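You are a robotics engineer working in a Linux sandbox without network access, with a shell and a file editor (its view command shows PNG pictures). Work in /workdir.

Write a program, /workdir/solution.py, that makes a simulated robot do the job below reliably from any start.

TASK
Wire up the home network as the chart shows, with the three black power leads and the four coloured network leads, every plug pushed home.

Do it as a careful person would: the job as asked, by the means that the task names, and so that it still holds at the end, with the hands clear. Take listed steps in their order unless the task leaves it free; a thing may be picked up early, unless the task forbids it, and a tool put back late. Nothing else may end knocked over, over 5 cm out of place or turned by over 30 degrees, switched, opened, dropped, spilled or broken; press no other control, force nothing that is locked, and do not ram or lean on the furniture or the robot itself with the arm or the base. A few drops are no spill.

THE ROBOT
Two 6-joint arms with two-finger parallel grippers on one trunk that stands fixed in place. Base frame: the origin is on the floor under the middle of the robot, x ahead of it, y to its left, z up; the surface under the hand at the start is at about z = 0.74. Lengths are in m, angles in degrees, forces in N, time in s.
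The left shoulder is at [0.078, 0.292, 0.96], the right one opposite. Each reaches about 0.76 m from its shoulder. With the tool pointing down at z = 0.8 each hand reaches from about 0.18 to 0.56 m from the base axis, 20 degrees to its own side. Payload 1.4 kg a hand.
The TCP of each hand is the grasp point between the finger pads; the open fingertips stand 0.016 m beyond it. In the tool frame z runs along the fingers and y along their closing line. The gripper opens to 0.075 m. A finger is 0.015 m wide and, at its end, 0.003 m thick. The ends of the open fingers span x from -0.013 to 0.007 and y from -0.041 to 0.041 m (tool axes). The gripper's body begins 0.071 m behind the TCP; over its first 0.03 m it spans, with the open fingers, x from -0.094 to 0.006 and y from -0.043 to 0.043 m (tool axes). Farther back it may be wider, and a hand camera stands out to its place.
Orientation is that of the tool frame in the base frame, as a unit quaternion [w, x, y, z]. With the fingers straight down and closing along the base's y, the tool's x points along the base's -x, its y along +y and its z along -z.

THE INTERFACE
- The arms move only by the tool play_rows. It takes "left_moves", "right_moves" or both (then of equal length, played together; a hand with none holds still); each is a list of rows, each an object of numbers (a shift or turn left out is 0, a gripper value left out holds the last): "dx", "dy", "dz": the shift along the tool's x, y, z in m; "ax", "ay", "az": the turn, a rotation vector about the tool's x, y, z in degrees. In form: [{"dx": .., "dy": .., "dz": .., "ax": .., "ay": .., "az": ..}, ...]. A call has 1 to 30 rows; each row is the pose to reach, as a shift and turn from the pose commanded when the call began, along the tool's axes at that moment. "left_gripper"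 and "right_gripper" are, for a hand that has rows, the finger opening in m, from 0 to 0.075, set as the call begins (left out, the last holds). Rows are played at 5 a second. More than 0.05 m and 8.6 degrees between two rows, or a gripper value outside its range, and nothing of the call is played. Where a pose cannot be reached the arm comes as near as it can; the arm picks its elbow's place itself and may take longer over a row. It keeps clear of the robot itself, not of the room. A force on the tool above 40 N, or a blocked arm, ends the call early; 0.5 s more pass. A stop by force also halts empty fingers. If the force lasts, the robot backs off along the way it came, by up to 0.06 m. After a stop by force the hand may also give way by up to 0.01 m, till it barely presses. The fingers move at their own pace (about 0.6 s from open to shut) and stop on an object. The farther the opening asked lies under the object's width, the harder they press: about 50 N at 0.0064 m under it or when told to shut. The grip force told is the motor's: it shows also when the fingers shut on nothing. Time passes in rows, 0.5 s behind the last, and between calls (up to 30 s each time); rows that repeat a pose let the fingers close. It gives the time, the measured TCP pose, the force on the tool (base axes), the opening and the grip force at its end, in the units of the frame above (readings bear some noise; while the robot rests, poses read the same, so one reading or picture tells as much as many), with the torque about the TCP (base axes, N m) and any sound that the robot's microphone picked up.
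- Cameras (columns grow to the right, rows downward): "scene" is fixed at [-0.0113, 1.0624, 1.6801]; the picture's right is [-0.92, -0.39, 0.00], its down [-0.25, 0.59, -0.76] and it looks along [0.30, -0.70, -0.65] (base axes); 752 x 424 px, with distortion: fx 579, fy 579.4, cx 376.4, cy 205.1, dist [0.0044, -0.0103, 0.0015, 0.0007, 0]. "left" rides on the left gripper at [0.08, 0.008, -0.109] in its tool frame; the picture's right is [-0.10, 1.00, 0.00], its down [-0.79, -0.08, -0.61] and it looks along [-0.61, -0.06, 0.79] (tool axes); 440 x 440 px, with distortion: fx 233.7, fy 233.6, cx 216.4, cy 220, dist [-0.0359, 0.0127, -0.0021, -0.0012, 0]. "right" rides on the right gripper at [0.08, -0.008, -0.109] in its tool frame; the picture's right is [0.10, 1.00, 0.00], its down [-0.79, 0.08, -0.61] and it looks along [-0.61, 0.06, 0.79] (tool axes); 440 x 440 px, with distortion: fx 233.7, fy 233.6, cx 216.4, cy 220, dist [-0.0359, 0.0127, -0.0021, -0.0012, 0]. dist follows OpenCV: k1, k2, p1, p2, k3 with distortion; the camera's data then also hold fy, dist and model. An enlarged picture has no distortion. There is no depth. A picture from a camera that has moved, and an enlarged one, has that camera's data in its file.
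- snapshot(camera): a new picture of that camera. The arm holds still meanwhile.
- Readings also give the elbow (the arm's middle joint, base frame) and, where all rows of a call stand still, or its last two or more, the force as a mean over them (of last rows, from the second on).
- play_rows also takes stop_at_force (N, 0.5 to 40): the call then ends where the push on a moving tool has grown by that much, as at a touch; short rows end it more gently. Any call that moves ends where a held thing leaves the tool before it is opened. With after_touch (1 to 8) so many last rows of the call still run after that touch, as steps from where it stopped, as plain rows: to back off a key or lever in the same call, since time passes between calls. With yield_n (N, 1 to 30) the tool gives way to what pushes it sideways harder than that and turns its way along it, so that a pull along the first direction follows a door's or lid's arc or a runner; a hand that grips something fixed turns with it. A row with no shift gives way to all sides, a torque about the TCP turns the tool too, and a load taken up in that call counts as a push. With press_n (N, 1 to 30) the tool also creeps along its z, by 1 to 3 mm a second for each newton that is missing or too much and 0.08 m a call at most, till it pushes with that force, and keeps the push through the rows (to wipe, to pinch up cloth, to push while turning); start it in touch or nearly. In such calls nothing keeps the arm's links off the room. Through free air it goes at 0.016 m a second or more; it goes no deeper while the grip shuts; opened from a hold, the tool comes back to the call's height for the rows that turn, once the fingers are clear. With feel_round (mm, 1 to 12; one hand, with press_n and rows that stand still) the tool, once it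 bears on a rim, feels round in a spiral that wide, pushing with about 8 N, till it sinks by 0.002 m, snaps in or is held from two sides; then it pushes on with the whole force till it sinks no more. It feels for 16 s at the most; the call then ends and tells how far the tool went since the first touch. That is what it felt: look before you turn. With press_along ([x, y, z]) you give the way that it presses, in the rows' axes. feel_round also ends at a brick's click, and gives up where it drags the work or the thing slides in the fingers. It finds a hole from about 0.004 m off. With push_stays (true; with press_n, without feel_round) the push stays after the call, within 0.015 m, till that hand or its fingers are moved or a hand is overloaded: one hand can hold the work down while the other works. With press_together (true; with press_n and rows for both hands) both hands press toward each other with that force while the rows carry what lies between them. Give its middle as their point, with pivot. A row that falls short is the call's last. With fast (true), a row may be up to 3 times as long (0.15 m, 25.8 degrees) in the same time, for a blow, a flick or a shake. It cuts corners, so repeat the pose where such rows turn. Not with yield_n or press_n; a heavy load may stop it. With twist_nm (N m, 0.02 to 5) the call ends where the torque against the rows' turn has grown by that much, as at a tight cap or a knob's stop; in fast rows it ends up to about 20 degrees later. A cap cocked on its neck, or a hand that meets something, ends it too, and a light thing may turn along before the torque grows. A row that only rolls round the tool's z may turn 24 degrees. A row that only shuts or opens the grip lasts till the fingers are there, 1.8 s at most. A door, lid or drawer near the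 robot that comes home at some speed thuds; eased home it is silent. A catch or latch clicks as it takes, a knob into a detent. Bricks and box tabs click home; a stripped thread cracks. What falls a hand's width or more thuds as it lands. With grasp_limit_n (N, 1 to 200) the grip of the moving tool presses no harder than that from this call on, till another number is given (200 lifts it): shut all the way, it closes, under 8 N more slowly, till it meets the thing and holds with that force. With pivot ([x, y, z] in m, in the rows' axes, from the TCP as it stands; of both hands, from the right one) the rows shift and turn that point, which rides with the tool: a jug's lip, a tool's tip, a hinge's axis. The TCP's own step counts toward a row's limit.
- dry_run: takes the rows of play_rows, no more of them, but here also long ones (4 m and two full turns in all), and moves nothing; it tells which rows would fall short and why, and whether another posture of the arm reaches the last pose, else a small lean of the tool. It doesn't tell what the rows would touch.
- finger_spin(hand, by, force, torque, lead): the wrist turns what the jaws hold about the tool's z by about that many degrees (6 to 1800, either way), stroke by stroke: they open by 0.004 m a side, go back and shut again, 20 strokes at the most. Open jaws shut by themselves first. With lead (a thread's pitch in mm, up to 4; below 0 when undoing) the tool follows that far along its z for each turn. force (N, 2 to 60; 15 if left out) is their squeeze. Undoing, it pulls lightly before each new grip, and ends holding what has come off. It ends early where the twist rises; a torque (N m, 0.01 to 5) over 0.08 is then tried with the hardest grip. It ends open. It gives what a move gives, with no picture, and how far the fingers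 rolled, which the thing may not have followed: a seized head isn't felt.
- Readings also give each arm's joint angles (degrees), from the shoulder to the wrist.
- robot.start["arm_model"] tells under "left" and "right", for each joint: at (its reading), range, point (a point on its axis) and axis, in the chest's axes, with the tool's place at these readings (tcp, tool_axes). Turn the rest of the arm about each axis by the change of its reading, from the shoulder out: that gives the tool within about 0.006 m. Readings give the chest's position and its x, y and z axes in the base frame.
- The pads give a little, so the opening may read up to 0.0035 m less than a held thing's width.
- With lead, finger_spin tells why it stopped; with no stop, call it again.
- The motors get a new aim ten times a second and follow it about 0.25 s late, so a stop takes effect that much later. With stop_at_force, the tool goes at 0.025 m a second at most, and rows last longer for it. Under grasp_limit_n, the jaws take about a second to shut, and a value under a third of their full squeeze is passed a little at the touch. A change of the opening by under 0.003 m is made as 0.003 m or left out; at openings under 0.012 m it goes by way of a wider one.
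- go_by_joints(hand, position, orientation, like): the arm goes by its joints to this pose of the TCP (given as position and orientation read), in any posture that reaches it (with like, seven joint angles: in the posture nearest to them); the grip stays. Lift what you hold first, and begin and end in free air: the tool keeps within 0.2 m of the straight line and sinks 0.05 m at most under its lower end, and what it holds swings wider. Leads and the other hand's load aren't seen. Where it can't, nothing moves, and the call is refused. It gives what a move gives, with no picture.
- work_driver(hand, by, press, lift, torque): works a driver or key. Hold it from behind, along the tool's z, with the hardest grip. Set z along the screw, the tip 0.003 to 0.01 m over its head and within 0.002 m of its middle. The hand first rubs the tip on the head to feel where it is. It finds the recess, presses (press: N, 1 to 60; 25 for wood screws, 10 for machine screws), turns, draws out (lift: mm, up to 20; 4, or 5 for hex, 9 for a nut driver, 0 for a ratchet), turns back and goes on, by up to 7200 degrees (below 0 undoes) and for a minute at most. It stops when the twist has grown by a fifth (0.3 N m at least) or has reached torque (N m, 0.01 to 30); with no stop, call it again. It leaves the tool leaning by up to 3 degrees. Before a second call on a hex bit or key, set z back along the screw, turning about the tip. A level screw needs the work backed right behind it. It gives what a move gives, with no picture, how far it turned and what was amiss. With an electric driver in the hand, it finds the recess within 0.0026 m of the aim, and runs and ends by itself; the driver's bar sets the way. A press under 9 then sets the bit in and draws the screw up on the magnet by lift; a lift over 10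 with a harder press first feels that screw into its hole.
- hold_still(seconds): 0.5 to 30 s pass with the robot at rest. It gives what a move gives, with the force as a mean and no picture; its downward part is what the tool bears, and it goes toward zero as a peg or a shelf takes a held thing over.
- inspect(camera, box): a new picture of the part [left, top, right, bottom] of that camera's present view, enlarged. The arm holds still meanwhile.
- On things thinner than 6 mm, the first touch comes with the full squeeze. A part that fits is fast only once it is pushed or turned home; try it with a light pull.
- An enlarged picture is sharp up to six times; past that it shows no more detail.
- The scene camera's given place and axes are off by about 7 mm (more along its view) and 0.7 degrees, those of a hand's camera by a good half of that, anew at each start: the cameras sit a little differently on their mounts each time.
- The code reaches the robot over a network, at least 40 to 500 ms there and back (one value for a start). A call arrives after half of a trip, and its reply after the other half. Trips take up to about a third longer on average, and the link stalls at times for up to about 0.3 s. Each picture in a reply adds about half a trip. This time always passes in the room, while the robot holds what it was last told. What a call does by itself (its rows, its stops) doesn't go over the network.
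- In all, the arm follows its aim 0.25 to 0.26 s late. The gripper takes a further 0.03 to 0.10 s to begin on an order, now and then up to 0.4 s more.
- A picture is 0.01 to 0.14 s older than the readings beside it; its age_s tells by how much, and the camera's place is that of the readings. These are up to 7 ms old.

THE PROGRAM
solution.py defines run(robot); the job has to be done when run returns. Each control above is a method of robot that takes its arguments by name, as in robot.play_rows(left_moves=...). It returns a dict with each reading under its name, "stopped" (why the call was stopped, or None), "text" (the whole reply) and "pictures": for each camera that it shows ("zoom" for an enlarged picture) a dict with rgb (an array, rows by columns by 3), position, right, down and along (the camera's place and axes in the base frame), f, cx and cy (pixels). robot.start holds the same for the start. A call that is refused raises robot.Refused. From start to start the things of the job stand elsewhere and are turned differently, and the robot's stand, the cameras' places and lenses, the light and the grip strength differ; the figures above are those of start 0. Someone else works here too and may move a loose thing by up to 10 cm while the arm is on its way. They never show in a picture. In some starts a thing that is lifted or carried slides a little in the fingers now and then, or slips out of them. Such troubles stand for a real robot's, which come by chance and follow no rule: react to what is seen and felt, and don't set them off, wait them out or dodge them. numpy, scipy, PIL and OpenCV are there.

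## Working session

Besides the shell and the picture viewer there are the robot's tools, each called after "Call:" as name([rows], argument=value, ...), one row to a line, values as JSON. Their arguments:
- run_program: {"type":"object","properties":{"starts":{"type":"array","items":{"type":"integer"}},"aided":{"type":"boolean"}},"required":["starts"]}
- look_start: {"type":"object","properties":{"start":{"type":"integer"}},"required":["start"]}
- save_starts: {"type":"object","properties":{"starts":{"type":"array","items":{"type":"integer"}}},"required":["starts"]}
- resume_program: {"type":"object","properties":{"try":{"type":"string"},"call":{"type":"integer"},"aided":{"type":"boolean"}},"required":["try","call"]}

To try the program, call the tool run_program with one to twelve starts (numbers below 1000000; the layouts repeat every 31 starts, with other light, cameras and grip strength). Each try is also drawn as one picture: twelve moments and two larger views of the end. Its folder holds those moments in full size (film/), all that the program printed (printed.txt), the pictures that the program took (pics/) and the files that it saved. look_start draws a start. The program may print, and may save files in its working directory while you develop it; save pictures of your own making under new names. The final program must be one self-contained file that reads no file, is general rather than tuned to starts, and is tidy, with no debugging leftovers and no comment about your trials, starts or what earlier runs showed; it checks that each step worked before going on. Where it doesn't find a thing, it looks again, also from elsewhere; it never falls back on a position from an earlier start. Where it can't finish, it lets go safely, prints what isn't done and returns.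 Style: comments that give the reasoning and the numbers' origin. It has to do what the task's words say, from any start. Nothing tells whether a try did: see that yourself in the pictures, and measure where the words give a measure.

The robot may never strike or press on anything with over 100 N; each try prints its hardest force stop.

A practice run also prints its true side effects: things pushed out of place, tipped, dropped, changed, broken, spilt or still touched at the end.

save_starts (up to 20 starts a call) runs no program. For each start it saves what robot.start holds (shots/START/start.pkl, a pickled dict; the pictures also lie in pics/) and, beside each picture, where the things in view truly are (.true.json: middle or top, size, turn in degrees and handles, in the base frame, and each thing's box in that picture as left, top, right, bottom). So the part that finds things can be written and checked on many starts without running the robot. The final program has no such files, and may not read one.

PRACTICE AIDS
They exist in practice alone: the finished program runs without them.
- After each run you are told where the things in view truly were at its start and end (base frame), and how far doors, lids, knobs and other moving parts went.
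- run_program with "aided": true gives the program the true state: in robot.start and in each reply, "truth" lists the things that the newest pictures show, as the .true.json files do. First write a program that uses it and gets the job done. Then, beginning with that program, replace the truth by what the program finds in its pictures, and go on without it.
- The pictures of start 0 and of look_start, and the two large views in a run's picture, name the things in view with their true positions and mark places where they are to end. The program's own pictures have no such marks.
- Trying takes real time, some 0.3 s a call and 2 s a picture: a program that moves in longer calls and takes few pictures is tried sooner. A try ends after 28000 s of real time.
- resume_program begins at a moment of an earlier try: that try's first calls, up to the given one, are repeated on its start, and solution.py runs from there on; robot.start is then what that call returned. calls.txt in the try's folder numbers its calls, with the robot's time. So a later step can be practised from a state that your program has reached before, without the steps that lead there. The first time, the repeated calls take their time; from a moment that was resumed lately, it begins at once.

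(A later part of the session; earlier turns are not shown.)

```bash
        for x, force in PUSH if again else [(5 - nose, 0), (-0.4 * nose, 4), (-1, 8)] + PUSH:
            pushing = arm.loaded(at(x), held[:3, 3], force)
            arm.play([inverse(command) @ pushing] * 3)
            command, depth = pushing, (arm.tool() @ held)[0, 3]
            trail.append(np.round(((arm.tool() @ held)[:3, 3] - port[:3, 3]) / MM, 1).tolist())  #DEV
            if arm.heard("snap") or norm(arm.force) > 28:
                break
            # A plug that lags behind stands on the rim, or is only slow to slide in; it isn't pushed hard before that is clear.
            if force == 8 and depth < -3.5 * MM:
                miss = self.tip_miss(arm, colour, port)
                self.note("  tip", np.round(miss / MM, 1))  #DEV
            if force >= 16 and depth < -1.5 * MM or miss is not None and norm(miss) > 2.5 * MM:
                break
        home = arm.heard("snap")
        self.note("push", "HOME" if home else "failed", force, trail[0], trail[2:3], trail[-1], arm.force)  #DEV
        deep = not home and not again and depth > 4 * MM
        # The push is eased off bit by bit, or the wrist would spring back and pull the plug out.
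        ease = ((2, 0.6), (2, 0.3), (2, 0), (2, 0)) if home or deep else ((-2, 0.6), (-6, 0.3), (-12, 0), (-20, 0))
        arm.play([inverse(command) @ arm.loaded(at(x), held[:3, 3], share * force) for x, share in ease])
        if not deep:
            return home, miss
        # The plug went in but not home, so the fingers have met the device. The port holds it while they take it farther back.
        self.note("REGRIP")  #DEV
        arm.grip(arm.gap + 8 * MM)
        arm.go(at(-7))
        arm.settle(at(-7), (1.5, 1.5, 1.5), 3)
        arm.shut()
        if arm.gap < 6 * MM:
            raise Trouble(f"the {colour} plug fell out of the port")
        arm.held = inverse(arm.tool()) @ shifted(aim, -2 * MM) @ inverse(held) @ arm.held
        return self.push(arm, colour, aim, port, again=True)

    def insert(self, arm, colour, spread, name, y):
        """Brings the held plug before the port and pushes, six times at the most. A miss that is seen is taken off the next aim;
        after one that isn't, and every other time, the plug is measured anew in the fingers, at y."""
        port, nose, offset, miss = port_pose(name), nose_length(colour), np.zeros(2), None
        for attempt in range(6):
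            aim, afresh = shifted(port, 0, *offset), miss is None or attempt % 2 == 0
            if afresh:
                if attempt:
                    arm.go(*(shifted(aim, x) @ inverse(squared(arm.held)) for x in (-0.03, -0.055)))
                spread = self.measure(arm, colour, spread, y)
            # A plug that has slid or tipped is taken anew if the fingers wouldn't clear the device (intrusion keeps 3 mm from it),
            # or if the tool would have to lean by more than 48 degrees, where the wrist pushes unevenly.
            home = aim @ inverse(squared(arm.held))
            if intrusion(shifted(home, -2 * MM), arm.gap, rack_spots([])).any() or home[0, 2] > np.sin(np.radians(48)):
                raise Trouble(f"the {colour} plug has slid in the fingers")
            if not arm.reaches(shifted(home, 0.008)):
                break
            if afresh:
                # From 0.036 away the port itself still shows between the fingers.
                arm.go(shifted(home, -0.065, 0, 0.03), shifted(home, -0.05, 0, 0.005), shifted(home, -0.036))
                arm.see_rack(self.port_pictures(arm, colour, port), self.filled())
            arm.go(shifted(home, -nose - 0.007))
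            arm.see_rack(self.port_pictures(arm, colour, port), self.filled())
            arm.settle(shifted(home, -nose - 0.003), (1.2, 0.6, 0.6), 8)
            snapped, miss = self.push(arm, colour, aim, port)
            if snapped:
                return
            if miss is not None:
                offset = np.clip(offset - 0.8 * miss, -3 * MM, 3 * MM)
        self.refusals[arm.side, name] += 1
        raise Trouble(f"the {colour} plug won't go into {name}")

    def put_down(self, move):
        """Lays a held plug where it can be taken again; it is let go with its lowest corner 3 mm over the table."""
        arm, corners = move.arm, np.vstack(plug_parts(move.lead.colour))
        back = shifted(arm.tool(), min(0, -0.07 - arm.tool()[0, 3]))
        for _, plug in self.free_places(move.lead, move.end, move.port):
            down = shifted(plug @ HOLD, z=3 * MM - min(0, apply(plug @ HOLD @ arm.held, corners)[:, 2].min()))
            path = [back, shifted(back, z=max(0, 0.08 - back[2, 3])), shifted(down, z=0.06), shifted(down, z=0.025), down]
            if arm.reaches(*path):
                arm.set_down(path)
                return

    def plug_in(self, move):
        lead, end, port = move.lead, move.end, move.port
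        spread = self.pick(move)
        try:
            # The plug is measured where its cable is slack: within 0.15 of a partner that is home.
            anchor = lead.plugs[1 - end][1, 3] if any(lead.ports) else PORTS[port]
            self.insert(move.arm, lead.colour, spread, port, np.clip(PORTS[port], anchor - 0.15, anchor + 0.15))
        except Trouble:
            if move.arm.gap > 6 * MM:
                self.put_down(move)
            raise
        lead.plugs[end], lead.ports[end] = port_pose(port), port
        self.ghosts, self.laid, self.setbacks = [], [], 0

    def disturb(self, lead, y):
        """A lead is about to be taken towards y; the loose ones that it may drag along have to be looked at again, too."""
        low, high = lead.span()
        low, high = min(low, y - 0.06), max(high, y + 0.06)
        others = [other.span() for other in self.leads if not all(other.ports)]
        spans = [(low, high)] + [(a, b) for a, b in others if a < high and b > low]
        self.forget(min(a for a, _ in spans) - 0.02, max(b for _, b in spans) + 0.02)

    def step(self):
        """Looks, from other places too if in doubt, and then makes one move."""
        self.survey()
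        if not self.find():
            self.forget_all()
            self.survey()
            self.find()
        move = self.plan()
        self.disturb(move.lead, move.path[-1][1, 3] if move.path else PORTS[move.port])
        try:
            if move.path:
                self.carry_cable(move)
            else:
                self.plug_in(move)
        except Trouble:
            self.failures.append(move.grasp.tool[:3, 3])
            raise
        finally:
            self.let_go(move.arm)

    def undone(self):
        return [link for link in LINKS if not set(link[1:]) <= set(self.filled())]

    def work(self):
        """Goes on till all plugs are seen to be home, or till nothing has come of many steps."""
        troubled = False
        for _ in range(STEPS):
            try:
                if troubled:
                    self.forget_all()
                    self.park(self.out)
                troubled, popped = False, any(arm.heard("pop") for arm in self.arms)
                if popped or not self.undone():
                    if popped: self.note("POP")  #DEV
                    self.check_ports(popped)
                    for arm in self.arms:
                        arm.sounds.clear()
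                if not self.undone() or self.setbacks > SETBACKS:
                    return
                self.setbacks += 1
                self.survey(); self.show("checkpoint")  #DEV
                self.step()
            except Trouble as trouble:
                self.note("TROUBLE", str(trouble)[:90])  #DEV
                print("Looking afresh:", str(trouble).split(";")[0])
                troubled = True

    def finish(self):
        """Takes the working hand clear, and says how the job stands."""
        try:
            if self.out:
                self.park(self.out)
        except Trouble as trouble:
            print("The hand didn't get to its resting place:", trouble)
        for colour, left, right in self.undone():
            print(f"Not done: the {colour} lead from {left} to {right}.")
        if not self.undone():
            print("All seven leads are plugged in as the chart shows.")


def run(robot):
    job = Job(robot)
    try:
        job.begin()
        job.work()
    except Trouble as trouble:
        print("Giving up:", trouble)
    job.finish()
EOF
cat > /workdir/build.py <<'EOF'
# python build.py -> dev/full.py (with hooks) and final.py (without)
import re
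s=''.join(open(f'/workdir/src/{k}.py').read() for k in (1,2,3))
open('/workdir/dev/full.py','w').write(s)
f=''.join(l for l in s.splitlines(True) if '#DEV' not in l)
open('/workdir/final.py','w').write(f)
L=f.split('\n'); print(len(L),'lines; too long:',[(i+1,len(l)) for i,l in enumerate(L) if len(l)>135])
import ast,builtins,symtable
tree=ast.parse(f); names={n.id for n in ast.walk(tree) if isinstance(n,ast.Name) and isinstance(n.ctx,ast.Load)}|{n.attr for n in ast.walk(tree) if isinstance(n,ast.Attribute) and isinstance(n.ctx,ast.Load)}
defs={n.name for n in ast.walk(tree) if isinstance(n,(ast.FunctionDef,ast.ClassDef))}|{n.id for n in ast.walk(tree) if isinstance(n,ast.Name) and isinstance(n.ctx,ast.Store)}|{n.attr for n in ast.walk(tree) if isinstance(n,ast.Attribute) and isinstance(n.ctx,ast.Store)}
print('unused',sorted(d for d in defs-names if not d.startswith('_')))
top=symtable.symtable(f,'f','exec'); G={x.get_name() for x in top.get_symbols() if x.is_assigned() or x.is_imported()}|set(dir(builtins))
def walk(t):
    for x in t.get_symbols():
        if x.is_global() and x.get_name() not in G: print('undefined',t.get_name(),x.get_name())
    for c in t.get_children(): walk(c)
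walk(top)
EOF
cd /workdir; python build.py
```

```text
2060 lines; too long: [(1632, 137), (1642, 136), (1795, 138)]
unused ['run']
```

```bash
cd /workdir; ls; ls dev; wc -l src/*.py final.py; cat build.py; cat dev/d.py; cat dev/h.py; cat dev/replay.py
```

```text
__pycache__
bak030
build.py
dev
final.py
mont.py
old
pics
runs
shots
solution.py
src
start0
tmp
__pycache__
ba.py
brief.py
c.py
d.py
e1.py
e10.py
e2.py
e3.py
e4.py
e5.py
e6.py
e7.py
e8.py
e9.py
ed.py
fingerfit.py
full.py
g.py
h.py
j.py
j_old.py
k.py
p.py
r.py
r_old.py
rackfit.py
replay.py
resume.json
s.py
t1.py
t10.py
t11.py
t12.py
t13.py
t14.py
t15.py
t16.py
t17.py
t18.py
t19.py
t2.py
t20.py
t21.py
t22.py
t23.py
t24.py
t25.py
t26.py
t27.py
t28.py
t29.py
t3.py
t30.py
t31.py
t32.py
t33.py
t34.py
t35.py
t36.py
t37.py
t38.py
t39.py
t4.py
t40.py
t41.py
t42.py
t43.py
t44.py
t45.py
t46.py
t5.py
t50.py
t51.py
t52.py
t53.py
t54.py
t55.py
t56.py
t57.py
t6.py
t7.py
t8.py
t9.py
tops.py
v.py
   601 src/1.py
   560 src/2.py
   929 src/3.py
  2059 final.py
  4149 total
# python build.py -> dev/full.py (with hooks) and final.py (without)
import re
s=''.join(open(f'/workdir/src/{k}.py').read() for k in (1,2,3))
open('/workdir/dev/full.py','w').write(s)
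f=''.join(l for l in s.splitlines(True) if '#DEV' not in l)
open('/workdir/final.py','w').write(f)
L=f.split('\n'); print(len(L),'lines; too long:',[(i+1,len(l)) for i,l in enumerate(L) if len(l)>135])
import ast,builtins,symtable
tree=ast.parse(f); names={n.id for n in ast.walk(tree) if isinstance(n,ast.Name) and isinstance(n.ctx,ast.Load)}|{n.attr for n in ast.walk(tree) if isinstance(n,ast.Attribute) and isinstance(n.ctx,ast.Load)}
defs={n.name for n in ast.walk(tree) if isinstance(n,(ast.FunctionDef,ast.ClassDef))}|{n.id for n in ast.walk(tree) if isinstance(n,ast.Name) and isinstance(n.ctx,ast.Store)}|{n.attr for n in ast.walk(tree) if isinstance(n,ast.Attribute) and isinstance(n.ctx,ast.Store)}
print('unused',sorted(d for d in defs-names if not d.startswith('_')))
top=symtable.symtable(f,'f','exec'); G={x.get_name() for x in top.get_symbols() if x.is_assigned() or x.is_imported()}|set(dir(builtins))
def walk(t):
    for x in t.get_symbols():
        if x.is_global() and x.get_name() not in G: print('undefined',t.get_name(),x.get_name())
    for c in t.get_children(): walk(c)
walk(top)
"""Development wrapper: notes, pictures, checkpoints."""
from j import *
from h import Logged, checkpoint, restore
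import p as P
P.DEBUG_LATCH=[]; SCENE=False; LIMIT=1600
import pickle, time, glob, os, traceback
np.set_printoptions(suppress=True,linewidth=200,precision=2)
def fmt(T): return f"({T[0,3]*1e3:.0f},{T[1,3]*1e3:.0f},{T[2,3]*1e3:.0f}|{np.degrees(plug_angles(T)[0]):.0f},{np.degrees(plug_angles(T)[1]):.0f})"
def fine(T): return f"{np.round(T[:3,3]*1e3,1)}{np.round(np.degrees(plug_angles(T)),1)}"
def ortho(pics,z=0.004,res=1.0):
    X,Y=np.meshgrid(np.arange(40,-340,-res)*MM,np.arange(480,-480,-res)*MM,indexing='ij'); P=np.dstack([X,Y,0*X+z]); out=np.zeros(X.shape+(3,),np.float32); best=np.full(X.shape,1e9)
    for p in pics:
        L=apply(inverse(p.camera),P); px=p.project(L); d=np.linalg.norm(L,axis=2)+10*~p.sees(px)
        m=d<best; out[m]=sample(p.rgb,px)[m]; best[m]=d[m]
    return (255*(out/255)**0.75).astype(np.uint8)
def px(P): return np.c_[480-np.atleast_2d(P)[:,1]*1e3,40-np.atleast_2d(P)[:,0]*1e3].round().astype(np.int32)
BGR={'red':(0,0,255),'yellow':(0,255,255),'green':(0,255,0),'blue':(255,128,0),'black':(255,0,255)}
def overview(job):
    im=ortho([v.picture for v in job.views.values()])[...,::-1].copy()
    for l in job.leads:
        for T,port in zip(l.plugs,l.ports):
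            u,v=px(apply(T,[[0,0,0],[-0.035,0,0]])); cv2.arrowedLine(im,tuple(v),tuple(u),(255,255,0) if port else (255,255,255),1)
        for q in px(l.course[::2]): im[max(q[1],0):q[1]+1,max(q[0],0):q[0]+1]=BGR[l.colour] if l.colour=='black' else (255,255,255)
    return im
class Dev(Job):
    def note(s,*w):
        line=f'#{getattr(s.robot,"n",0)} '+' '.join(fmt(x) if isinstance(x,np.ndarray) and x.shape==(4,4) else str(x).replace('np.float64','').replace('np.float32','') for x in w)
        open('notes.txt','a').write(line+'\n') if s.robot else print(line)
    def show(s,kind,*a):
        if s.robot is None: return
        if kind=='checkpoint' and s.robot.n>LIMIT: raise RuntimeError('too long')
        if kind=='survey': cv2.imwrite(f'top_{s.robot.n:04d}.jpg',overview(s))
        if kind in ('held','lying'): pickle.dump(a,open(f'{kind}_{s.robot.n:04d}.pkl','wb'))
        if kind=='checkpoint': checkpoint(s.robot,s)
        if kind=='scene' and SCENE:
            if not hasattr(s,'scene'): s.scene=Picture(s.robot.snapshot(camera='scene')['pictures']['scene'])
            p=s.scene; at=a[0].tool()[:3,3]*[0.5,1,0]+[-0.08,0,0.08]; L=apply(inverse(p.reported)@s.belief.rack(),at); c=p.project(L); r=0.17/np.linalg.norm(L)*p.focal[0]
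            c=np.clip(c,r,[752-r,424-r]); cv2.imwrite(f'scene_{s.robot.n:04d}.jpg',cv2.resize(s.robot.inspect(camera='scene',box=[int(c[0]-r),int(c[1]-r),int(c[0]+r),int(c[1]+r)])['pictures']['zoom']['rgb'][...,::-1],(360,360)))
        if kind=='plug':
            arm,z,colour,T,share=a
            cv2.imwrite(f'plug_{s.robot.n:04d}.jpg',draw(z,[(plug_edges(colour,z,T,6),T,(255,255,255))],1)[...,::-1])
            s.note('  plug',fine(arm.camera()@T),'hand',fine(HOLD@arm.mount()@T),round(share,2))
def revive(robot,run,n):
    job=restore(robot,run,n); job.__class__=Dev
    for k,v in dict(sweeps=0,upright={'black'},ghosts=[],setbacks=0,cleared=Counter(),laid=[],refusals=Counter()).items(): job.__dict__.setdefault(k,v)
    for a in job.arms: a.__dict__.setdefault('posture',[20*a.sign,3,0,90,85,90,20])
    return job
def run(robot,resume=None,steps=None):
    robot=Logged(robot); t0=time.time()
    if resume: job=revive(robot,*resume)
    else:
        job=Dev(robot); job.begin()
    try:
        if steps:
            for i in range(steps):
                job.survey(); checkpoint(robot,job)
                try: job.step()
                except Trouble as e: job.note('TROUBLE',e); job.forget_all()
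        else: job.work()
        job.survey(); job.find(); job.park(job.out)
    except Exception: job.note(traceback.format_exc())
    job.note('END',len(job.filled()),round(time.time()-t0),round(time.process_time())); t=open('notes.txt').read(); print('END',len(job.filled()),*[f'{k} {t.count(k)}' for k in ('TROUBLE','POP','LOOSE','FLIP','CLEAR','laid','failed','Traceback') if k in t])
"""Development harness: logs every call, simple absolute moves."""
import numpy as np, time, os, sys, pickle, json, cv2
from scipy.spatial.transform import Rotation as Rot
def q2R(q): return Rot.from_quat([q[1],q[2],q[3],q[0]]).as_matrix()
DOWN=np.diag([-1.,1.,-1.])
def toolR(yaw,pitch=0.,roll=0.):
    return Rot.from_euler('ZXY',[yaw,roll,-pitch],degrees=True).as_matrix()@DOWN
class Logged:
    def __init__(s,robot):
        s._r=robot; s.Refused=robot.Refused; s.start=robot.start; s._f=open('log.pkl','wb'); s._seen=set(os.listdir('pics')) if os.path.isdir('pics') else set(); s.n=0
        s._dump('start',{},robot.start,sorted(s._seen))
    def _dump(s,name,kw,r,files):
        r=dict(r)
        if r.get('pictures'):
            P={}
            for c,p in r['pictures'].items():
                p={k:v for k,v in p.items() if k!='rgb'}
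                f=[x for x in files if x.endswith(c+'.png')]
                p['file']=f[-1] if f else None
                P[c]=p
            r['pictures']=P
        pickle.dump((name,kw,r),s._f); s._f.flush()
    def __getattr__(s,name):
        def call(**kw):
            try: r=getattr(s._r,name)(**kw)
            except s.Refused as e:
                s._dump(name,kw,{'refused':str(e)},[]); raise
            s.n+=1
            now=set(os.listdir('pics')); new=sorted(now-s._seen); s._seen=now
            s._dump(name,kw,r,new); return r
        return call
def load(run,rgb=True):
    L=[]
    with open(f'{run}/log.pkl','rb') as f:
        while True:
            try: L.append(pickle.load(f))
            except EOFError: break
    if rgb:
        for n,kw,r in L:
            for c,p in (r.get('pictures') or {}).items():
                if p['file']: p['rgb']=cv2.imread(f"{run}/pics/{p['file']}")[...,::-1].copy()
    return L
class Arms:
    def __init__(s,robot):
        s.r=robot; st=robot.start; s.last=st
        s.cmd={h:(np.array(st[h+'_position']),q2R(st[h+'_orientation'])) for h in ('left','right')}
    def move(s,h,p,R=None,step=0.03,hold=0,show=True,**kw):
        p0,R0=s.cmd[h]
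        if R is None: R=R0
        d=R0.T@(np.array(p)-p0); rv=Rot.from_matrix(R0.T@R).as_rotvec(degrees=True)
        n=int(max(np.ceil(np.linalg.norm(d)/step),np.ceil(np.linalg.norm(rv)/7),1))
        rows=[dict(zip(('dx','dy','dz','ax','ay','az'),map(float,np.r_[d,rv]*(k+1)/n))) for k in range(n)]
        rows+=[rows[-1]]*hold
        if 'grip' in kw: kw[h+'_gripper']=kw.pop('grip')
        r=s.r.play_rows(**{h+'_moves':rows},**kw); s.last=r
        s.cmd[h]=(np.array(p,float),R)
        if show: s.show(h,r,'move')
        return r
    def show(s,h,r,tag=''):
        p,R=s.cmd[h]
        e=np.array(r[h+'_position'])-p; er=Rot.from_matrix(q2R(r[h+'_orientation'])@R.T).as_rotvec(degrees=True)
        extra=[l for l in r['text'].split('\n') if not l.startswith(('left_','right_','clock','chest')) and 'joints allow' not in l]
        print(f"#{getattr(s.r,'n','')} t{r['clock']} {tag} {h} cmd {np.round(p,4)} err {np.round(e*1e3,1)} {np.round(er,1)} F {r[h+'_force']} gap {r[h+'_finger_gap']} {r[h+'_finger_force']} {r['stopped']} {extra}")
class _P(pickle.Pickler):
    def persistent_id(s,o): return 'robot' if isinstance(o,Logged) else None
def checkpoint(robot,obj,tag=''):
    with open(f'ck_{robot.n:04d}.pkl','wb') as f: _P(f).dump(obj)

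def restore(robot,run,n):
    class U(pickle.Unpickler):
        def persistent_load(s,i): return robot
    if robot is not None: robot.n=n
    return U(open(f'/workdir/runs/{run}/ck_{n:04d}.pkl','rb')).load()
from d import *
from h import load
import h, k as K, d as D
class Replay(Logged):
    Refused=KeyError
    def __init__(s,run,n):
        s.__dict__.update(L=load('/workdir/runs/'+run,False),n=n,run=run); s.start=s.fix(s.L[0][2])
    def fix(s,r):
        for c,p in (r.get('pictures') or {}).items():
            if p['file']: p['rgb']=cv2.imread(f"/workdir/runs/{s.run}/pics/{p['file']}")[...,::-1].copy()
        return r
    def __getattr__(s,name):
        def call(**kw):
            s.n+=1; nm,kw0,r=s.L[s.n]
            assert nm==name,(s.n,nm,name)
            return s.fix(r)
        return call
class Quiet(Dev):
    def note(s,*w): print(f'#{s.robot.n}',*[fmt(x) if isinstance(x,np.ndarray) and x.shape==(4,4) else x for x in w])
    def show(s,*a): pass
def replay(run,n):
    have=sorted(int(f[-8:-4]) for f in glob.glob(f'/workdir/runs/{run}/ck_*')); n=max(x for x in have if x<=n)
    r=Replay(run,n); job=revive(r,run,n); job.__class__=Quiet; return job
```

```bash
cd /workdir; sed -n 1,520p final.py
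```

```text
"""Wires up the home network as the chart shows: seven leads, fourteen plugs.

The arms' readings are off by millimetres and degrees, while a port's mouth forgives about 1.5 mm. So all work is done in the frame
of the rack (the board with the five devices), which the hand cameras keep sighting; a Kalman filter learns each arm's errors from it.

The work is a loop: survey the table, trace every lead from plug to plug, do one thing, look again. The one thing is to turn over a
lead that lies latch down, to lay a loose plug where it can be grasped, or to push a plug in till it is heard to snap home.
At the end each port is looked at closely.

The rack's frame: x into the devices, from the plane of their fronts; y to the left, from the board's middle; z up from the table.
Lengths are in m and angles in radians unless said otherwise. A pose is a 4 x 4 matrix, a twist is a rotation vector and a shift.
The sizes of the rack, the plugs and the fingers are measured from enlarged pictures of the hand cameras.
"""
from collections import Counter
from itertools import combinations, islice, product

import cv2
import numpy as np
from scipy.spatial.transform import Rotation

MM = 0.001

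# The chart's seven links; it leaves their order free. A finished lead hangs in an arc over the table and traps what lies under it,
# so they are made in one sweep from right to left, with the loose leads kept ahead of the arcs.
LINKS = [("blue", "switch 2", "wall LOFT"),
         ("green", "switch 3", "wall STUDY"),
         ("black", "backup 5V", "switch 5V"),
         ("yellow", "router LAN2", "switch 1"),
         ("black", "router 12V", "backup 12V"),
         ("black", "modem 9V", "backup 9V"),
         ("red", "modem LAN", "router WAN")]


class Trouble(Exception):
    """A step didn't go as planned; the hand lets go and the job is looked at afresh."""


# ---------------------------------------------------------------------------------------------------------------------------------
# Geometry

def pose(rotation=np.eye(3), position=(0, 0, 0)):
    T = np.eye(4)
    T[:3, :3], T[:3, 3] = rotation, position
    return T


def inverse(T):
    return pose(T[:3, :3].T, -T[:3, :3].T @ T[:3, 3])


def apply(T, points):
    return np.asarray(points, float) @ T[:3, :3].T + T[:3, 3]


def shifted(T, x=0.0, y=0.0, z=0.0):
    return pose(position=(x, y, z)) @ T


def turn(vector):
    return cv2.Rodrigues(np.asarray(vector, float))[0]


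def turn_of(rotation):
    return Rotation.from_matrix(rotation).as_rotvec()


def twist_pose(twist):
    return pose(turn(twist[:3]), twist[3:])


def nudge(T, twist, about):
    """T after a twist whose turn is about a given point."""
    R = turn(twist[:3])
    return pose(R, about - R @ about + twist[3:]) @ T


def twist_between(T, start, about):
    """The twist that nudges start into T."""
    change = T @ inverse(start)
    return np.r_[turn_of(change[:3, :3]), apply(change, about) - about]


def norm(v):
    return np.linalg.norm(v, axis=-1)


def unit(v):
    return v / (np.linalg.norm(v, axis=-1, keepdims=True) + 1e-12)


def ramp(value, low, high):
    """0 at low, 1 at high, and level beyond them."""
    return np.clip((value - low) / (high - low), 0, 1)


def box_corners(x0, x1, y0, y1, z0, z1):
    return np.array(list(product((x0, x1), (y0, y1), (z0, z1))), float)


def tool_pose(position, yaw=0.0, lean=0.0):
    """The tool pointing down, then leaned so that the fingers point ahead, then turned about the vertical (degrees)."""
    return pose(Rotation.from_euler("ZY", [yaw, -lean], degrees=True).as_matrix() @ np.diag([-1.0, 1.0, -1.0]), position)


# ---------------------------------------------------------------------------------------------------------------------------------
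# Pictures, and the fitting of a model's edges to them

# Steps in log colour, which don't depend on how bright the light is: towards lighter, and towards the board's brown.
LIGHT = np.ones(3) / 3
WOOD = np.array([0.8, 0, -0.8])


def sample(image, pixels):
    """Bilinear samples of an image at an array of pixels of any shape."""
    flat = np.asarray(pixels, np.float32).reshape(-1, 2)
    count = len(flat)
    flat = np.resize(flat, (-(-count // 1024), 1024, 2))  # cv2.remap takes fewer than 32768 rows and columns
    values = cv2.remap(image, flat, None, cv2.INTER_LINEAR, borderMode=cv2.BORDER_REPLICATE)
    return values.reshape(-1, *image.shape[2:])[:count].reshape(*np.shape(pixels)[:-1], *image.shape[2:])


class Picture:
    """A picture with its lens. free is 0 where the hand or a held plug hides the scene."""

    def __init__(self, data):
        self.rgb = np.asarray(data["rgb"])
        self.focal = np.array([data["f"], data.get("fy", data["f"])], float)
        self.centre = np.array([data["cx"], data["cy"]], float)
        self.dist = np.array(data.get("dist", np.zeros(5)), float)
        axes = np.array([data["right"], data["down"], data["along"]], float).T
        self.reported = pose(Rotation.from_matrix(axes).as_matrix(), data["position"])
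        # The blur and the added 12 grey levels keep the grain of dark parts from swelling in the logarithm.
        self.smooth = cv2.GaussianBlur(self.rgb.astype(np.float32) + 12, (0, 0), 0.7)
        self.log = np.log(self.smooth)
        self.free = np.ones(self.rgb.shape[:2], np.float32)
        self.free[:2] = self.free[-2:] = self.free[:, :2] = self.free[:, -2:] = 0

    def project(self, points):
        """The pixels of points in the camera's frame, by OpenCV's lens model."""
        depth = np.maximum(points[..., 2], 0.01)
        x, y = points[..., 0] / depth, points[..., 1] / depth
        k1, k2, p1, p2, _ = self.dist
        r2 = np.minimum(x * x + y * y, 4)
        radial = 1 + k1 * r2 + k2 * r2 * r2
        return np.stack([x * radial + 2 * p1 * x * y + p2 * (r2 + 2 * x * x),
                         y * radial + 2 * p2 * x * y + p1 * (r2 + 2 * y * y)], -1) * self.focal + self.centre

    def sees(self, pixels):
        return sample(self.free, pixels) > 0.99

    def hide(self, solids, margin):
        """Leaves out what convex solids (corners in the camera's frame) cover, with a margin at the fingers' distance of 0.14."""
        hidden = np.zeros(self.free.shape, np.uint8)
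        for corners in solids:
            cv2.fillConvexPoly(hidden, cv2.convexHull(np.round(np.clip(self.project(corners), -3000, 3000)).astype(np.int32)), 1)
        size = 2 * int(margin * self.focal[0] / 0.14) + 1
        self.free[cv2.dilate(hidden, cv2.getStructuringElement(cv2.MORPH_ELLIPSE, (size, size))) > 0] = 0


class Edges:
    """Short bits of outline: a point, the edge's direction, the way across it, the step in log colour that way, and a weight."""

    def __init__(self, table=np.zeros((0, 13))):
        self.table, self.weight = table, table[:, 12]
        self.point, self.along, self.across, self.step = np.split(table[:, :12], 4, axis=1)

    def __add__(self, other):
        return Edges(np.vstack([self.table, other.table]))

    @staticmethod
    def of(point, along, across, step, weight=1.0):
        table = np.zeros((len(point), 13))
        table[:, :3], table[:, 3:6], table[:, 6:9], table[:, 9:12], table[:, 12] = point, along, across, step, weight
        return Edges(table)

    @staticmethod
    def line(a, b, across, step, spacing, weight=1.0):
        a, b = np.array(a, float), np.array(b, float)
        count = max(1, round(norm(b - a) / spacing))
        return Edges.of(a + np.outer((np.arange(count) + 0.5) / count, b - a), unit(b - a), across, step, weight)

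    def seen(self, picture, T):
        """Pixels and normals in the picture; T takes the model into the camera's frame."""
        pixel = picture.project(apply(T, self.point))
        along = unit(picture.project(apply(T, self.point + 1e-4 * self.along)) - pixel)
        normal = along[:, ::-1] * [1, -1]
        side = ((picture.project(apply(T, self.point + 1e-4 * self.across)) - pixel) * normal).sum(1)
        return pixel, normal * np.where(side < 0, -1, 1)[:, None]


def find_edges(picture, pixel, normal, step, reach):
    """For each edge, the offset along its normal of the best colour step within reach (pixels), and that step's strength."""
    offsets = np.arange(-np.ceil(reach) - 2.5, np.ceil(reach) + 2.6, 0.5)
    along = normal[:, ::-1] * [1, -1]
    grid = pixel[:, None, None] + offsets[:, None, None] * normal[:, None, None] + np.arange(-1, 2)[:, None] * along[:, None, None]
    profile = sample(picture.smooth, grid).mean(2)
    rise, level, offsets = profile[:, 2:] - profile[:, :-2], profile[:, 1:-1], offsets[1:-1]
    slope = np.einsum("nkc,nc->nk", rise / level, step)
    peak = np.zeros_like(slope)
    peak[:, 3:-3] = (slope * (slope >= np.roll(slope, 1, 1)) * (slope > np.roll(slope, -1, 1)) * (slope > 0))[:, 3:-3]
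    rows = np.arange(len(slope))
    best = np.clip(np.argmax(peak * np.exp(-0.5 * (offsets / reach) ** 2), 1), 3, len(offsets) - 4)
    strength = peak[rows, best]
    # A relative step peaks on the dark side of a blurred edge, so the place is taken from the plain step, by a parabola.
    plain = np.einsum("nkc,nc->nk", rise, step / level[rows, best])
    best = best - 2 + np.argmax(plain[rows[:, None], best[:, None] + np.arange(-2, 3)], 1)
    before, top, after = (plain[rows, best + k] for k in (-1, 0, 1))
    return offsets[best] + np.clip(0.25 * (after - before) / np.maximum(2 * top - before - after, 1e-6), -0.5, 0.5), strength


def search(picture, edges, poses, reach, faint=0.04):
    """The best of the poses, each also tried shifted over the picture by up to reach pixels: that pose, the shift, and which edges
    are in view. An edge scores by how well the picture's gradient points its way; gradients under faint count little."""
    kind = np.unique(np.round(np.abs(unit(edges.step)), 1), axis=0, return_inverse=True)[1]
    signs, maps = np.sign(edges.step[:, 0] + 1e-9), {}

    def response(k, sector):
        if (k, sector) not in maps:
            first, angle = np.flatnonzero(kind == k)[0], sector * np.pi / 8
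            dy, dx = np.gradient(picture.log @ (edges.step[first] * signs[first]).astype(np.float32))
            across, along = dx * np.cos(angle) + dy * np.sin(angle), dx * np.sin(angle) - dy * np.cos(angle)
            value = across / (np.hypot(across, 1.5 * along) + faint) * picture.free
            maps[k, sector] = np.pad(cv2.GaussianBlur(value.astype(np.float32), (0, 0), 0.8), 2 * reach)
        return maps[k, sector]

    found, size = [], 2 * reach + 1
    for T in poses:
        pixel, normal = edges.seen(picture, T)
        sector = (np.round(np.arctan2(normal[:, 1], normal[:, 0]) * 8 / np.pi).astype(int) + 8 * (signs < 0)) % 16
        score, corner = np.zeros((size, size), np.float32), np.round(pixel).astype(int) + reach
        in_view = (corner >= 0).all(1) & (corner < np.add(picture.free.shape[::-1], 2 * reach)).all(1)
        for i in np.flatnonzero(in_view):
            x, y = corner[i]
            score += edges.weight[i] * response(kind[i], sector[i])[y:y + size, x:x + size]
        _, top, _, where = cv2.minMaxLoc(score)
        found.append((top, T, np.array(where) - reach, in_view))
    return max(found, key=lambda result: result[0])[1:]


def jacobian(picture, points, about):
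    """How the pixels of points (camera frame) move with a twist about a point."""
    base = picture.project(points)
    moves = [np.cross(axis, points - about) for axis in np.eye(3)] + list(np.eye(3))
    return np.stack([(picture.project(points + 1e-5 * move) - base) / 1e-5 for move in moves], -1)


def first_guess(picture, edges, poses, reach, stiffness, about, faint=0.04):
    """The best pose of search, moved so that it shows where search found it. stiffness is the 6 x 6 prior on that twist."""
    T, shift, in_view = search(picture, edges, poses, reach, faint)
    J = jacobian(picture, apply(T, edges.point[in_view]), about).reshape(-1, 6)
    return nudge(T, np.linalg.solve(J.T @ J + 30 * stiffness, J.T @ np.tile(shift, in_view.sum())), about)


def align(pictures, edges, T, stiffness, about, reaches, guess=None, swell=0.0):
    """Robust least squares for the pose (model to camera) at which the edges lie on colour steps, one round for each reach (pixels).
    stiffness is the prior on the twist from T; swell (pixels) is how much thicker or thinner blur may make the whole outline look.
    Gives the pose, the number and the share of the edges that were found, and the pictures' information on the twist."""
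    start, twist = T, np.zeros(6) if guess is None else twist_between(guess, T, about)
    for reach in reaches:
        T = nudge(start, twist, about)
        rows, offsets, weights, tried = [], [], [], 0
        for picture in pictures:
            pixel, normal = edges.seen(picture, T)
            ok = picture.sees(pixel)
            if ok.any():
                offset, strength = find_edges(picture, pixel[ok], normal[ok], edges.step[ok], reach)
                rows.append(np.einsum("nk,nkj->nj", normal[ok], jacobian(picture, apply(T, edges.point[ok]), about + twist[3:])))
                offsets.append(offset)
                weights.append(edges.weight[ok] * ramp(strength, 0.03, 0.06))  # a step under 3 % a pixel is grain
                tried += edges.weight[ok].sum()
        if not rows:
            return T, 0, 0, np.zeros((6, 6))
        J, offset, weight = np.vstack(rows), np.concatenate(offsets), np.concatenate(weights)
        misfit = offset
        for scale in (reach / 1.5, reach / 3, reach / 3, reach / 4):
            w = weight / (1 + (misfit / scale) ** 2) ** 2
            common = w * swell ** 2 / (0.5 + w.sum() * swell ** 2)
            weighted = J.T * w - np.outer(J.T @ w, common)
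            information = weighted @ J
            step = np.linalg.solve(information + stiffness, weighted @ offset - stiffness @ twist)
            misfit = offset - J @ step
            misfit = misfit - common @ misfit
        twist = twist + step
    hits = (weight * (abs(misfit) < 0.5 * reach)).sum()
    return nudge(start, twist, about), hits, hits / tried, information


def variances(angle, length):
    """The 6 x 6 covariance of a twist with these standard deviations."""
    return np.diag([angle ** 2] * 3 + [length ** 2] * 3)


def firmness(angle, length):
    return np.linalg.inv(variances(angle, length))


# ---------------------------------------------------------------------------------------------------------------------------------
# The rack

PORTS = {name: y * MM for name, y in (
    ("modem LAN", 313), ("modem 9V", 273),
    ("router 12V", 212), ("router WAN", 172), ("router LAN1", 132), ("router LAN2", 90),
    ("backup 9V", 35), ("backup 12V", -3), ("backup 5V", -41),
    ("switch 5V", -98), ("switch 1", -136), ("switch 2", -174), ("switch 3", -212),
    ("wall STUDY", -271), ("wall LOFT", -313))}
PORT_Z, TOP_Z = 45 * MM, 70 * MM  # the ports' axes and the devices' tops
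BOARD_X, BOARD_Y, BOARD_Z = 5.5 * MM, 360 * MM, 26.6 * MM  # the board's front, half length and top
TABLE_EDGE = -0.262
# Looks, as log brightness and log of red over blue; and each device's left and right end (mm) and look.
WHITE, BLACK, NAVY, BROWN = (0.3, 0), (-1.2, 0), (-0.8, -0.6), (-0.5, 0.8)
DEVICES = {"modem": (340, 244, WHITE), "router": (234, 68, BLACK), "backup": (58, -64, WHITE),
           "switch": (-74, -236, NAVY), "wall": (-246, -338, WHITE)}


def port_pose(name):
    """The pose of a plug that is home in that port."""
    return pose(position=[0, PORTS[name], PORT_Z])


def port_edges(name):
    """A power port is a hole of 6.3 mm, a network port one of 12.8 by 9 mm; on a dark device a light rim runs round it."""
    edges, middle = Edges(), port_pose(name)[:3, 3]
    dark = DEVICES[name.split()[0]][2] != WHITE
    for grow, step in [(-0.25 * MM, LIGHT), (1.05 * MM, -LIGHT)] if dark else [(0, LIGHT)]:
        if name.endswith("V"):
            a = np.arange(12) * np.pi / 6
            out = np.c_[0 * a, np.cos(a), np.sin(a)]
            edges += Edges.of(middle + out * (3.15 * MM + grow), np.cross(out, [1, 0, 0]), out, step)
        else:
            for (out, half, along), side in product((([0, 1, 0], 6.4, [0, 0, 3.5]), ([0, 0, 1], 4.5, [0, 5, 0])), (-1, 1)):
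                out, along = side * np.array(out), MM * np.array(along)
                at = middle + out * (half * MM + grow)
                edges += Edges.line(at - along, at + along, out, step, 2.4 * MM)
    return edges


def rack_edges(filled=()):
    """The empty ports, the board's foot, and the devices' lower and (rounded, so weaker) upper front edges."""
    edges = Edges.line([BOARD_X, -BOARD_Y, 0], [BOARD_X, BOARD_Y, 0], [0, 0, 1], WOOD, 6 * MM, 0.5)
    for left, right, _ in DEVICES.values():
        a, b = (left - 4) * MM, (right + 4) * MM
        edges += Edges.line([2 * MM, a, BOARD_Z], [2 * MM, b, BOARD_Z], [0, 0, -1], WOOD, 6 * MM, 0.5)
        edges += Edges.line([1.75 * MM, a, 68.3 * MM], [1.75 * MM, b, 68.3 * MM], [0, 0, 1], LIGHT, 6 * MM, 0.3)
    return sum((port_edges(name) for name in PORTS if name not in filled), edges)


def device_ends(camera):
    """The upright edges at the white devices' ends that a camera there sees in outline, against the board or a dark neighbour.
    They fix the place along the rack when most ports are filled."""
    edges = Edges()
    for left, right, look in DEVICES.values():
        for y, inwards in ((left, -1), (right, 1)):
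            if look == WHITE and 0.005 < inwards * (camera[1] - y * MM) < -0.9 * camera[0]:
                step, top = (-WOOD, 46) if abs(y) > 300 else (LIGHT, 64)
                edges += Edges.line(*(MM * np.array([2, y + 0.2 * inwards, z]) for z in (30, top)), [0, inwards, 0], step, 2 * MM)
    return edges


def rack_patches():
    """Points on the table, the board and the devices' fronts and (better lit) tops, and their looks."""
    points, looks = [], []
    for y in np.arange(-372, 373, 8.0):
        rows = [(-8, 0, WHITE)] + ([(5, 6, BROWN), (5, 16, BROWN)] if abs(y) < 357 else [(0, 6, WHITE), (0, 18, WHITE)])
        for left, right, look in DEVICES.values():
            if right < y < left:
                rows += [(0, 34, look), (0, 53, look), (10, 70, np.add(look, (0.3, 0))), (40, 70, np.add(look, (0.3, 0)))]
        points += [(x, y, z) for x, z, _ in rows]
        looks += [look for _, _, look in rows]
    return np.array(points) * MM, np.array(looks, float)


def rack_likeness(picture, poses, stride):
    """For each pose, the correlation of the patches' looks with the picture, a little less where few of them are in view."""
    points, looks = (values[::stride] for values in rack_patches())
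    image = np.dstack([picture.log @ LIGHT.astype(np.float32), picture.log[..., 0] - picture.log[..., 2], picture.free])
    local = np.einsum("nij,mj->nmi", poses[:, :3, :3], points) + poses[:, None, :3, 3]
    values = sample(image, picture.project(local.astype(np.float32)))
    seen = (values[..., 2:] > 0.99).astype(np.float32)
    count = seen.sum(1, keepdims=True) + 1e-6
    a, b = ((v - (v * seen).sum(1, keepdims=True) / count) * seen * np.float32([1, 1.5])
            for v in (values[..., :2], looks[None].astype(np.float32)))
    correlation = (a * b).sum((1, 2)) / np.sqrt((a * a).sum((1, 2)) * (b * b).sum((1, 2)) + 1e-6)
    return correlation * (count[:, 0, 0] / len(points)) ** 0.25


def locate_rack(picture, T, spread, about, seed):
    """The pose (rack to camera) that looks most like the picture, bred from random twists from T with that covariance."""
    rng, root = np.random.default_rng(seed), np.linalg.cholesky(spread)

    def poses(x):
        twists, moves = x @ root.T, np.tile(np.eye(4), (len(x), 1, 1))
        moves[:, :3, :3] = Rotation.from_rotvec(twists[:, :3]).as_matrix()
        moves[:, :3, 3] = about - moves[:, :3, :3] @ about + twists[:, 3:]
        return moves @ T

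    x = rng.normal(size=(5000, 6))
    for shrink in (0.3, 0.2, 0.12, 0.08, 0.05, 0.03, 0):
        score = rack_likeness(picture, poses(x), 3 if shrink > 0.15 else 1) - 0.002 * (x ** 2).sum(1)
        best = x[np.argsort(-score)[:25]]
        x = np.vstack([best, np.repeat(best, 25, 0) + shrink * rng.normal(size=(625, 6))])
    return poses(best[:1])[0]


def fit_rack(picture, edges, T, wide=False):
    """As align, from a pose that may be some pixels, a degree and 2 % in distance off, or (wide) three times that."""
    about, count = apply(T, [0, np.clip(inverse(T)[1, 3], -0.3, 0.3), PORT_Z]), 3 if wide else 1
    steps, stiffness = range(-count, count + 1), firmness(0.03, 0.01)
    poses = [nudge(T, np.r_[0, 0, (0.015 if wide else 0.012) * i, 0.02 * k * about], about) for i, k in product(steps, steps)]
    guess = first_guess(picture, edges, poses, 22 if wide else 10, stiffness, about)
    return align([picture], edges, T, 0.25 * stiffness, about, [3, 2.5, 2, 1.5, 1.5], guess)


# ---------------------------------------------------------------------------------------------------------------------------------
# The hand

# Sections of a finger in the tool's frame, from the tip back: its thickness, and its back and front edge along x.
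FINGER_Z = MM * np.array([17.3, 15, 12, 6, 0, -8, -15, -25, -35, -45])
FINGER_OUT = MM * np.array([2.4, 2.94, 3.49, 4.48, 5.52, 6.74, 8.61, 12.81, 16.82, 20.89])
FINGER_BACK = MM * np.array([6.0, 6.07, 6.1, 6.2, 6.3, 6.4, 6.5, 6.6, 6.7, 6.87])
FINGER_FRONT = MM * np.array([-5.2, -6.9, -9.45, -15, -19.8, -24.7, -29.1, -35.9, -50, -65])
PAD = 0.38 * MM  # a finger's inner face lies so far outside the opening that is read
# The same, carried on over the gripper's body and its camera as the robot's description gives them.
HAND_Z = np.r_[FINGER_Z, MM * np.array([-55, -71, -88, -92, -160])]
HAND_OUT = np.r_[FINGER_OUT, MM * np.array([25, 31, 33, 33, 40])]
HAND_BACK = np.r_[FINGER_BACK, MM * np.array([7, 7, 7, 100, 100])]
HAND_FRONT = np.r_[FINGER_FRONT, MM * np.array([-80, -94, -94, -94, -94])]


def finger_edges(gap):
    """The dark fingers' outline as their own camera sees it; the inner edges show only when they are wide open."""
    edges = Edges()
    for side in (-1, 1):
        outer = np.c_[FINGER_BACK, side * (gap / 2 + PAD + FINGER_OUT), FINGER_Z]
        inner = np.c_[FINGER_FRONT, np.full(10, side * (gap / 2 + PAD)), FINGER_Z]
        for k in range(1, 9):
            edges += Edges.line(outer[k], outer[k + 1], [0, side, 0], LIGHT, 2.5 * MM)
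            if k < 7 and gap > 0.04:
                edges += Edges.line(inner[k], inner[k + 1], [0, -side, 0], LIGHT, 3 * MM)
        tip = [(5.07 * MM, side * (gap / 2 + PAD + y * MM), FINGER_Z[0]) for y in (1, 1.6)]
        edges += Edges.of(tip, [0, 1, 0], [0, 0, 1], LIGHT, 2)
    return edges


def hand_solids(gap):
    """The fingers and the gripper's body as convex pieces in the tool's frame."""
    z, out, front = np.r_[FINGER_Z, -0.06], np.r_[FINGER_OUT, 0.027], np.r_[FINGER_FRONT, -0.09]
    solids = [box_corners(-0.09, 0.008, -0.06, 0.06, -0.12, -0.055)]
    for side in (-1, 1):
        rings = [[(x, side * (gap / 2 + PAD + y), h) for x in (0.0065, f) for y in (0, o)] for h, o, f in zip(z, out, front)]
        solids += [a + b for a, b in zip(rings, rings[1:])]
    return solids


# ---------------------------------------------------------------------------------------------------------------------------------
# Plugs. A plug's frame lies in the middle of its body's front, with x along the nose and z towards the latch.

# The step in log colour from the table onto a lead.
HUES = {"red": np.array([1, -0.5, -0.5]), "yellow": np.array([0.5, 0.5, -1]), "green": np.array([-0.6, 1, -0.4]),
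        "blue": np.array([-0.9, -0.1, 1]), "black": -LIGHT}
PLUG_MIDDLE, BOOT_END = np.array([-12 * MM, 0, 0]), np.array([-35.2 * MM, 0, 0])
LATCH = MM * np.array([(-6, 0, 8.8), (-7, 0, 9.1), (-8, 0, 9.4)])


def block(x0, x1, half_y, half_z, bevel=0):
    half, middle = np.array([(x1 - x0) / 2, half_y, half_z]), np.array([(x0 + x1) / 2, 0, 0])
    signs = box_corners(-1, 1, -1, 1, -1, 1)
    return MM * np.vstack([middle + signs * (half - bevel * (1 - axis)) for axis in np.eye(3)])


def cone(x0, x1, r0, r1):
    a = np.arange(16) * np.pi / 8
    return MM * np.vstack([np.c_[np.full(16, x), r * np.cos(a), r * np.sin(a)] for x, r in ((x0, r0), (x1, r1))])


def plug_parts(colour):
    """The corners of the boot, the body and the nose (sizes in mm)."""
    boot = cone(-35.2, -23.5, 3.05, 4.6)
    if colour == "black":
        return [boot, block(-23.5, 0, 6, 6, 2.3), cone(0, 9, 2.5, 2.5)]
    return [boot, block(-23.5, 0, 7, 6, 2.3), block(0, 13, 5.5, 4)]


def nose_length(colour):
    return plug_parts(colour)[2][:, 0].max()


def plug_pose(middle, yaw, pitch=0.0, roll=0.0):
    rotation = Rotation.from_euler("ZYX", [yaw, -pitch, roll]).as_matrix()
    return pose(rotation, middle - rotation @ PLUG_MIDDLE)


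def plug_angles(plug):
    yaw, pitch, roll = Rotation.from_matrix(plug[:3, :3]).as_euler("ZYX")
    return yaw, -pitch, roll


def rolled(plug, angle):
    return plug @ pose(turn([angle, 0, 0]))


def unrolled(plug):
    return plug_pose(apply(plug, PLUG_MIDDLE), *plug_angles(plug)[:2])


def doubt(roll, pitch, yaw, along, across, up):
    """A plug's covariance in its own axes, from degrees and millimetres."""
    return np.diag(np.r_[np.radians([roll, pitch, yaw]), MM * np.array([along, across, up])] ** 2)


def in_polygon(polygon, pixels, margin):
    """Whether pixels lie in a convex polygon (in the order that cv2.convexHull gives), by more than margin."""
    along, offset = unit(np.roll(polygon, -1, 0) - polygon), pixels[:, None] - polygon
    return ((along[:, 0] * offset[..., 1] - along[:, 1] * offset[..., 0]) > margin).all(1)


def silhouette(part, picture, T, spacing):
    """Samples of a convex part's outline (the two corners that each lies between, and how far along), and the outline's polygon."""
    pixels = picture.project(apply(T, part))
    a = cv2.convexHull(pixels.astype(np.float32), returnPoints=False).ravel()
    b = np.roll(a, -1)
```

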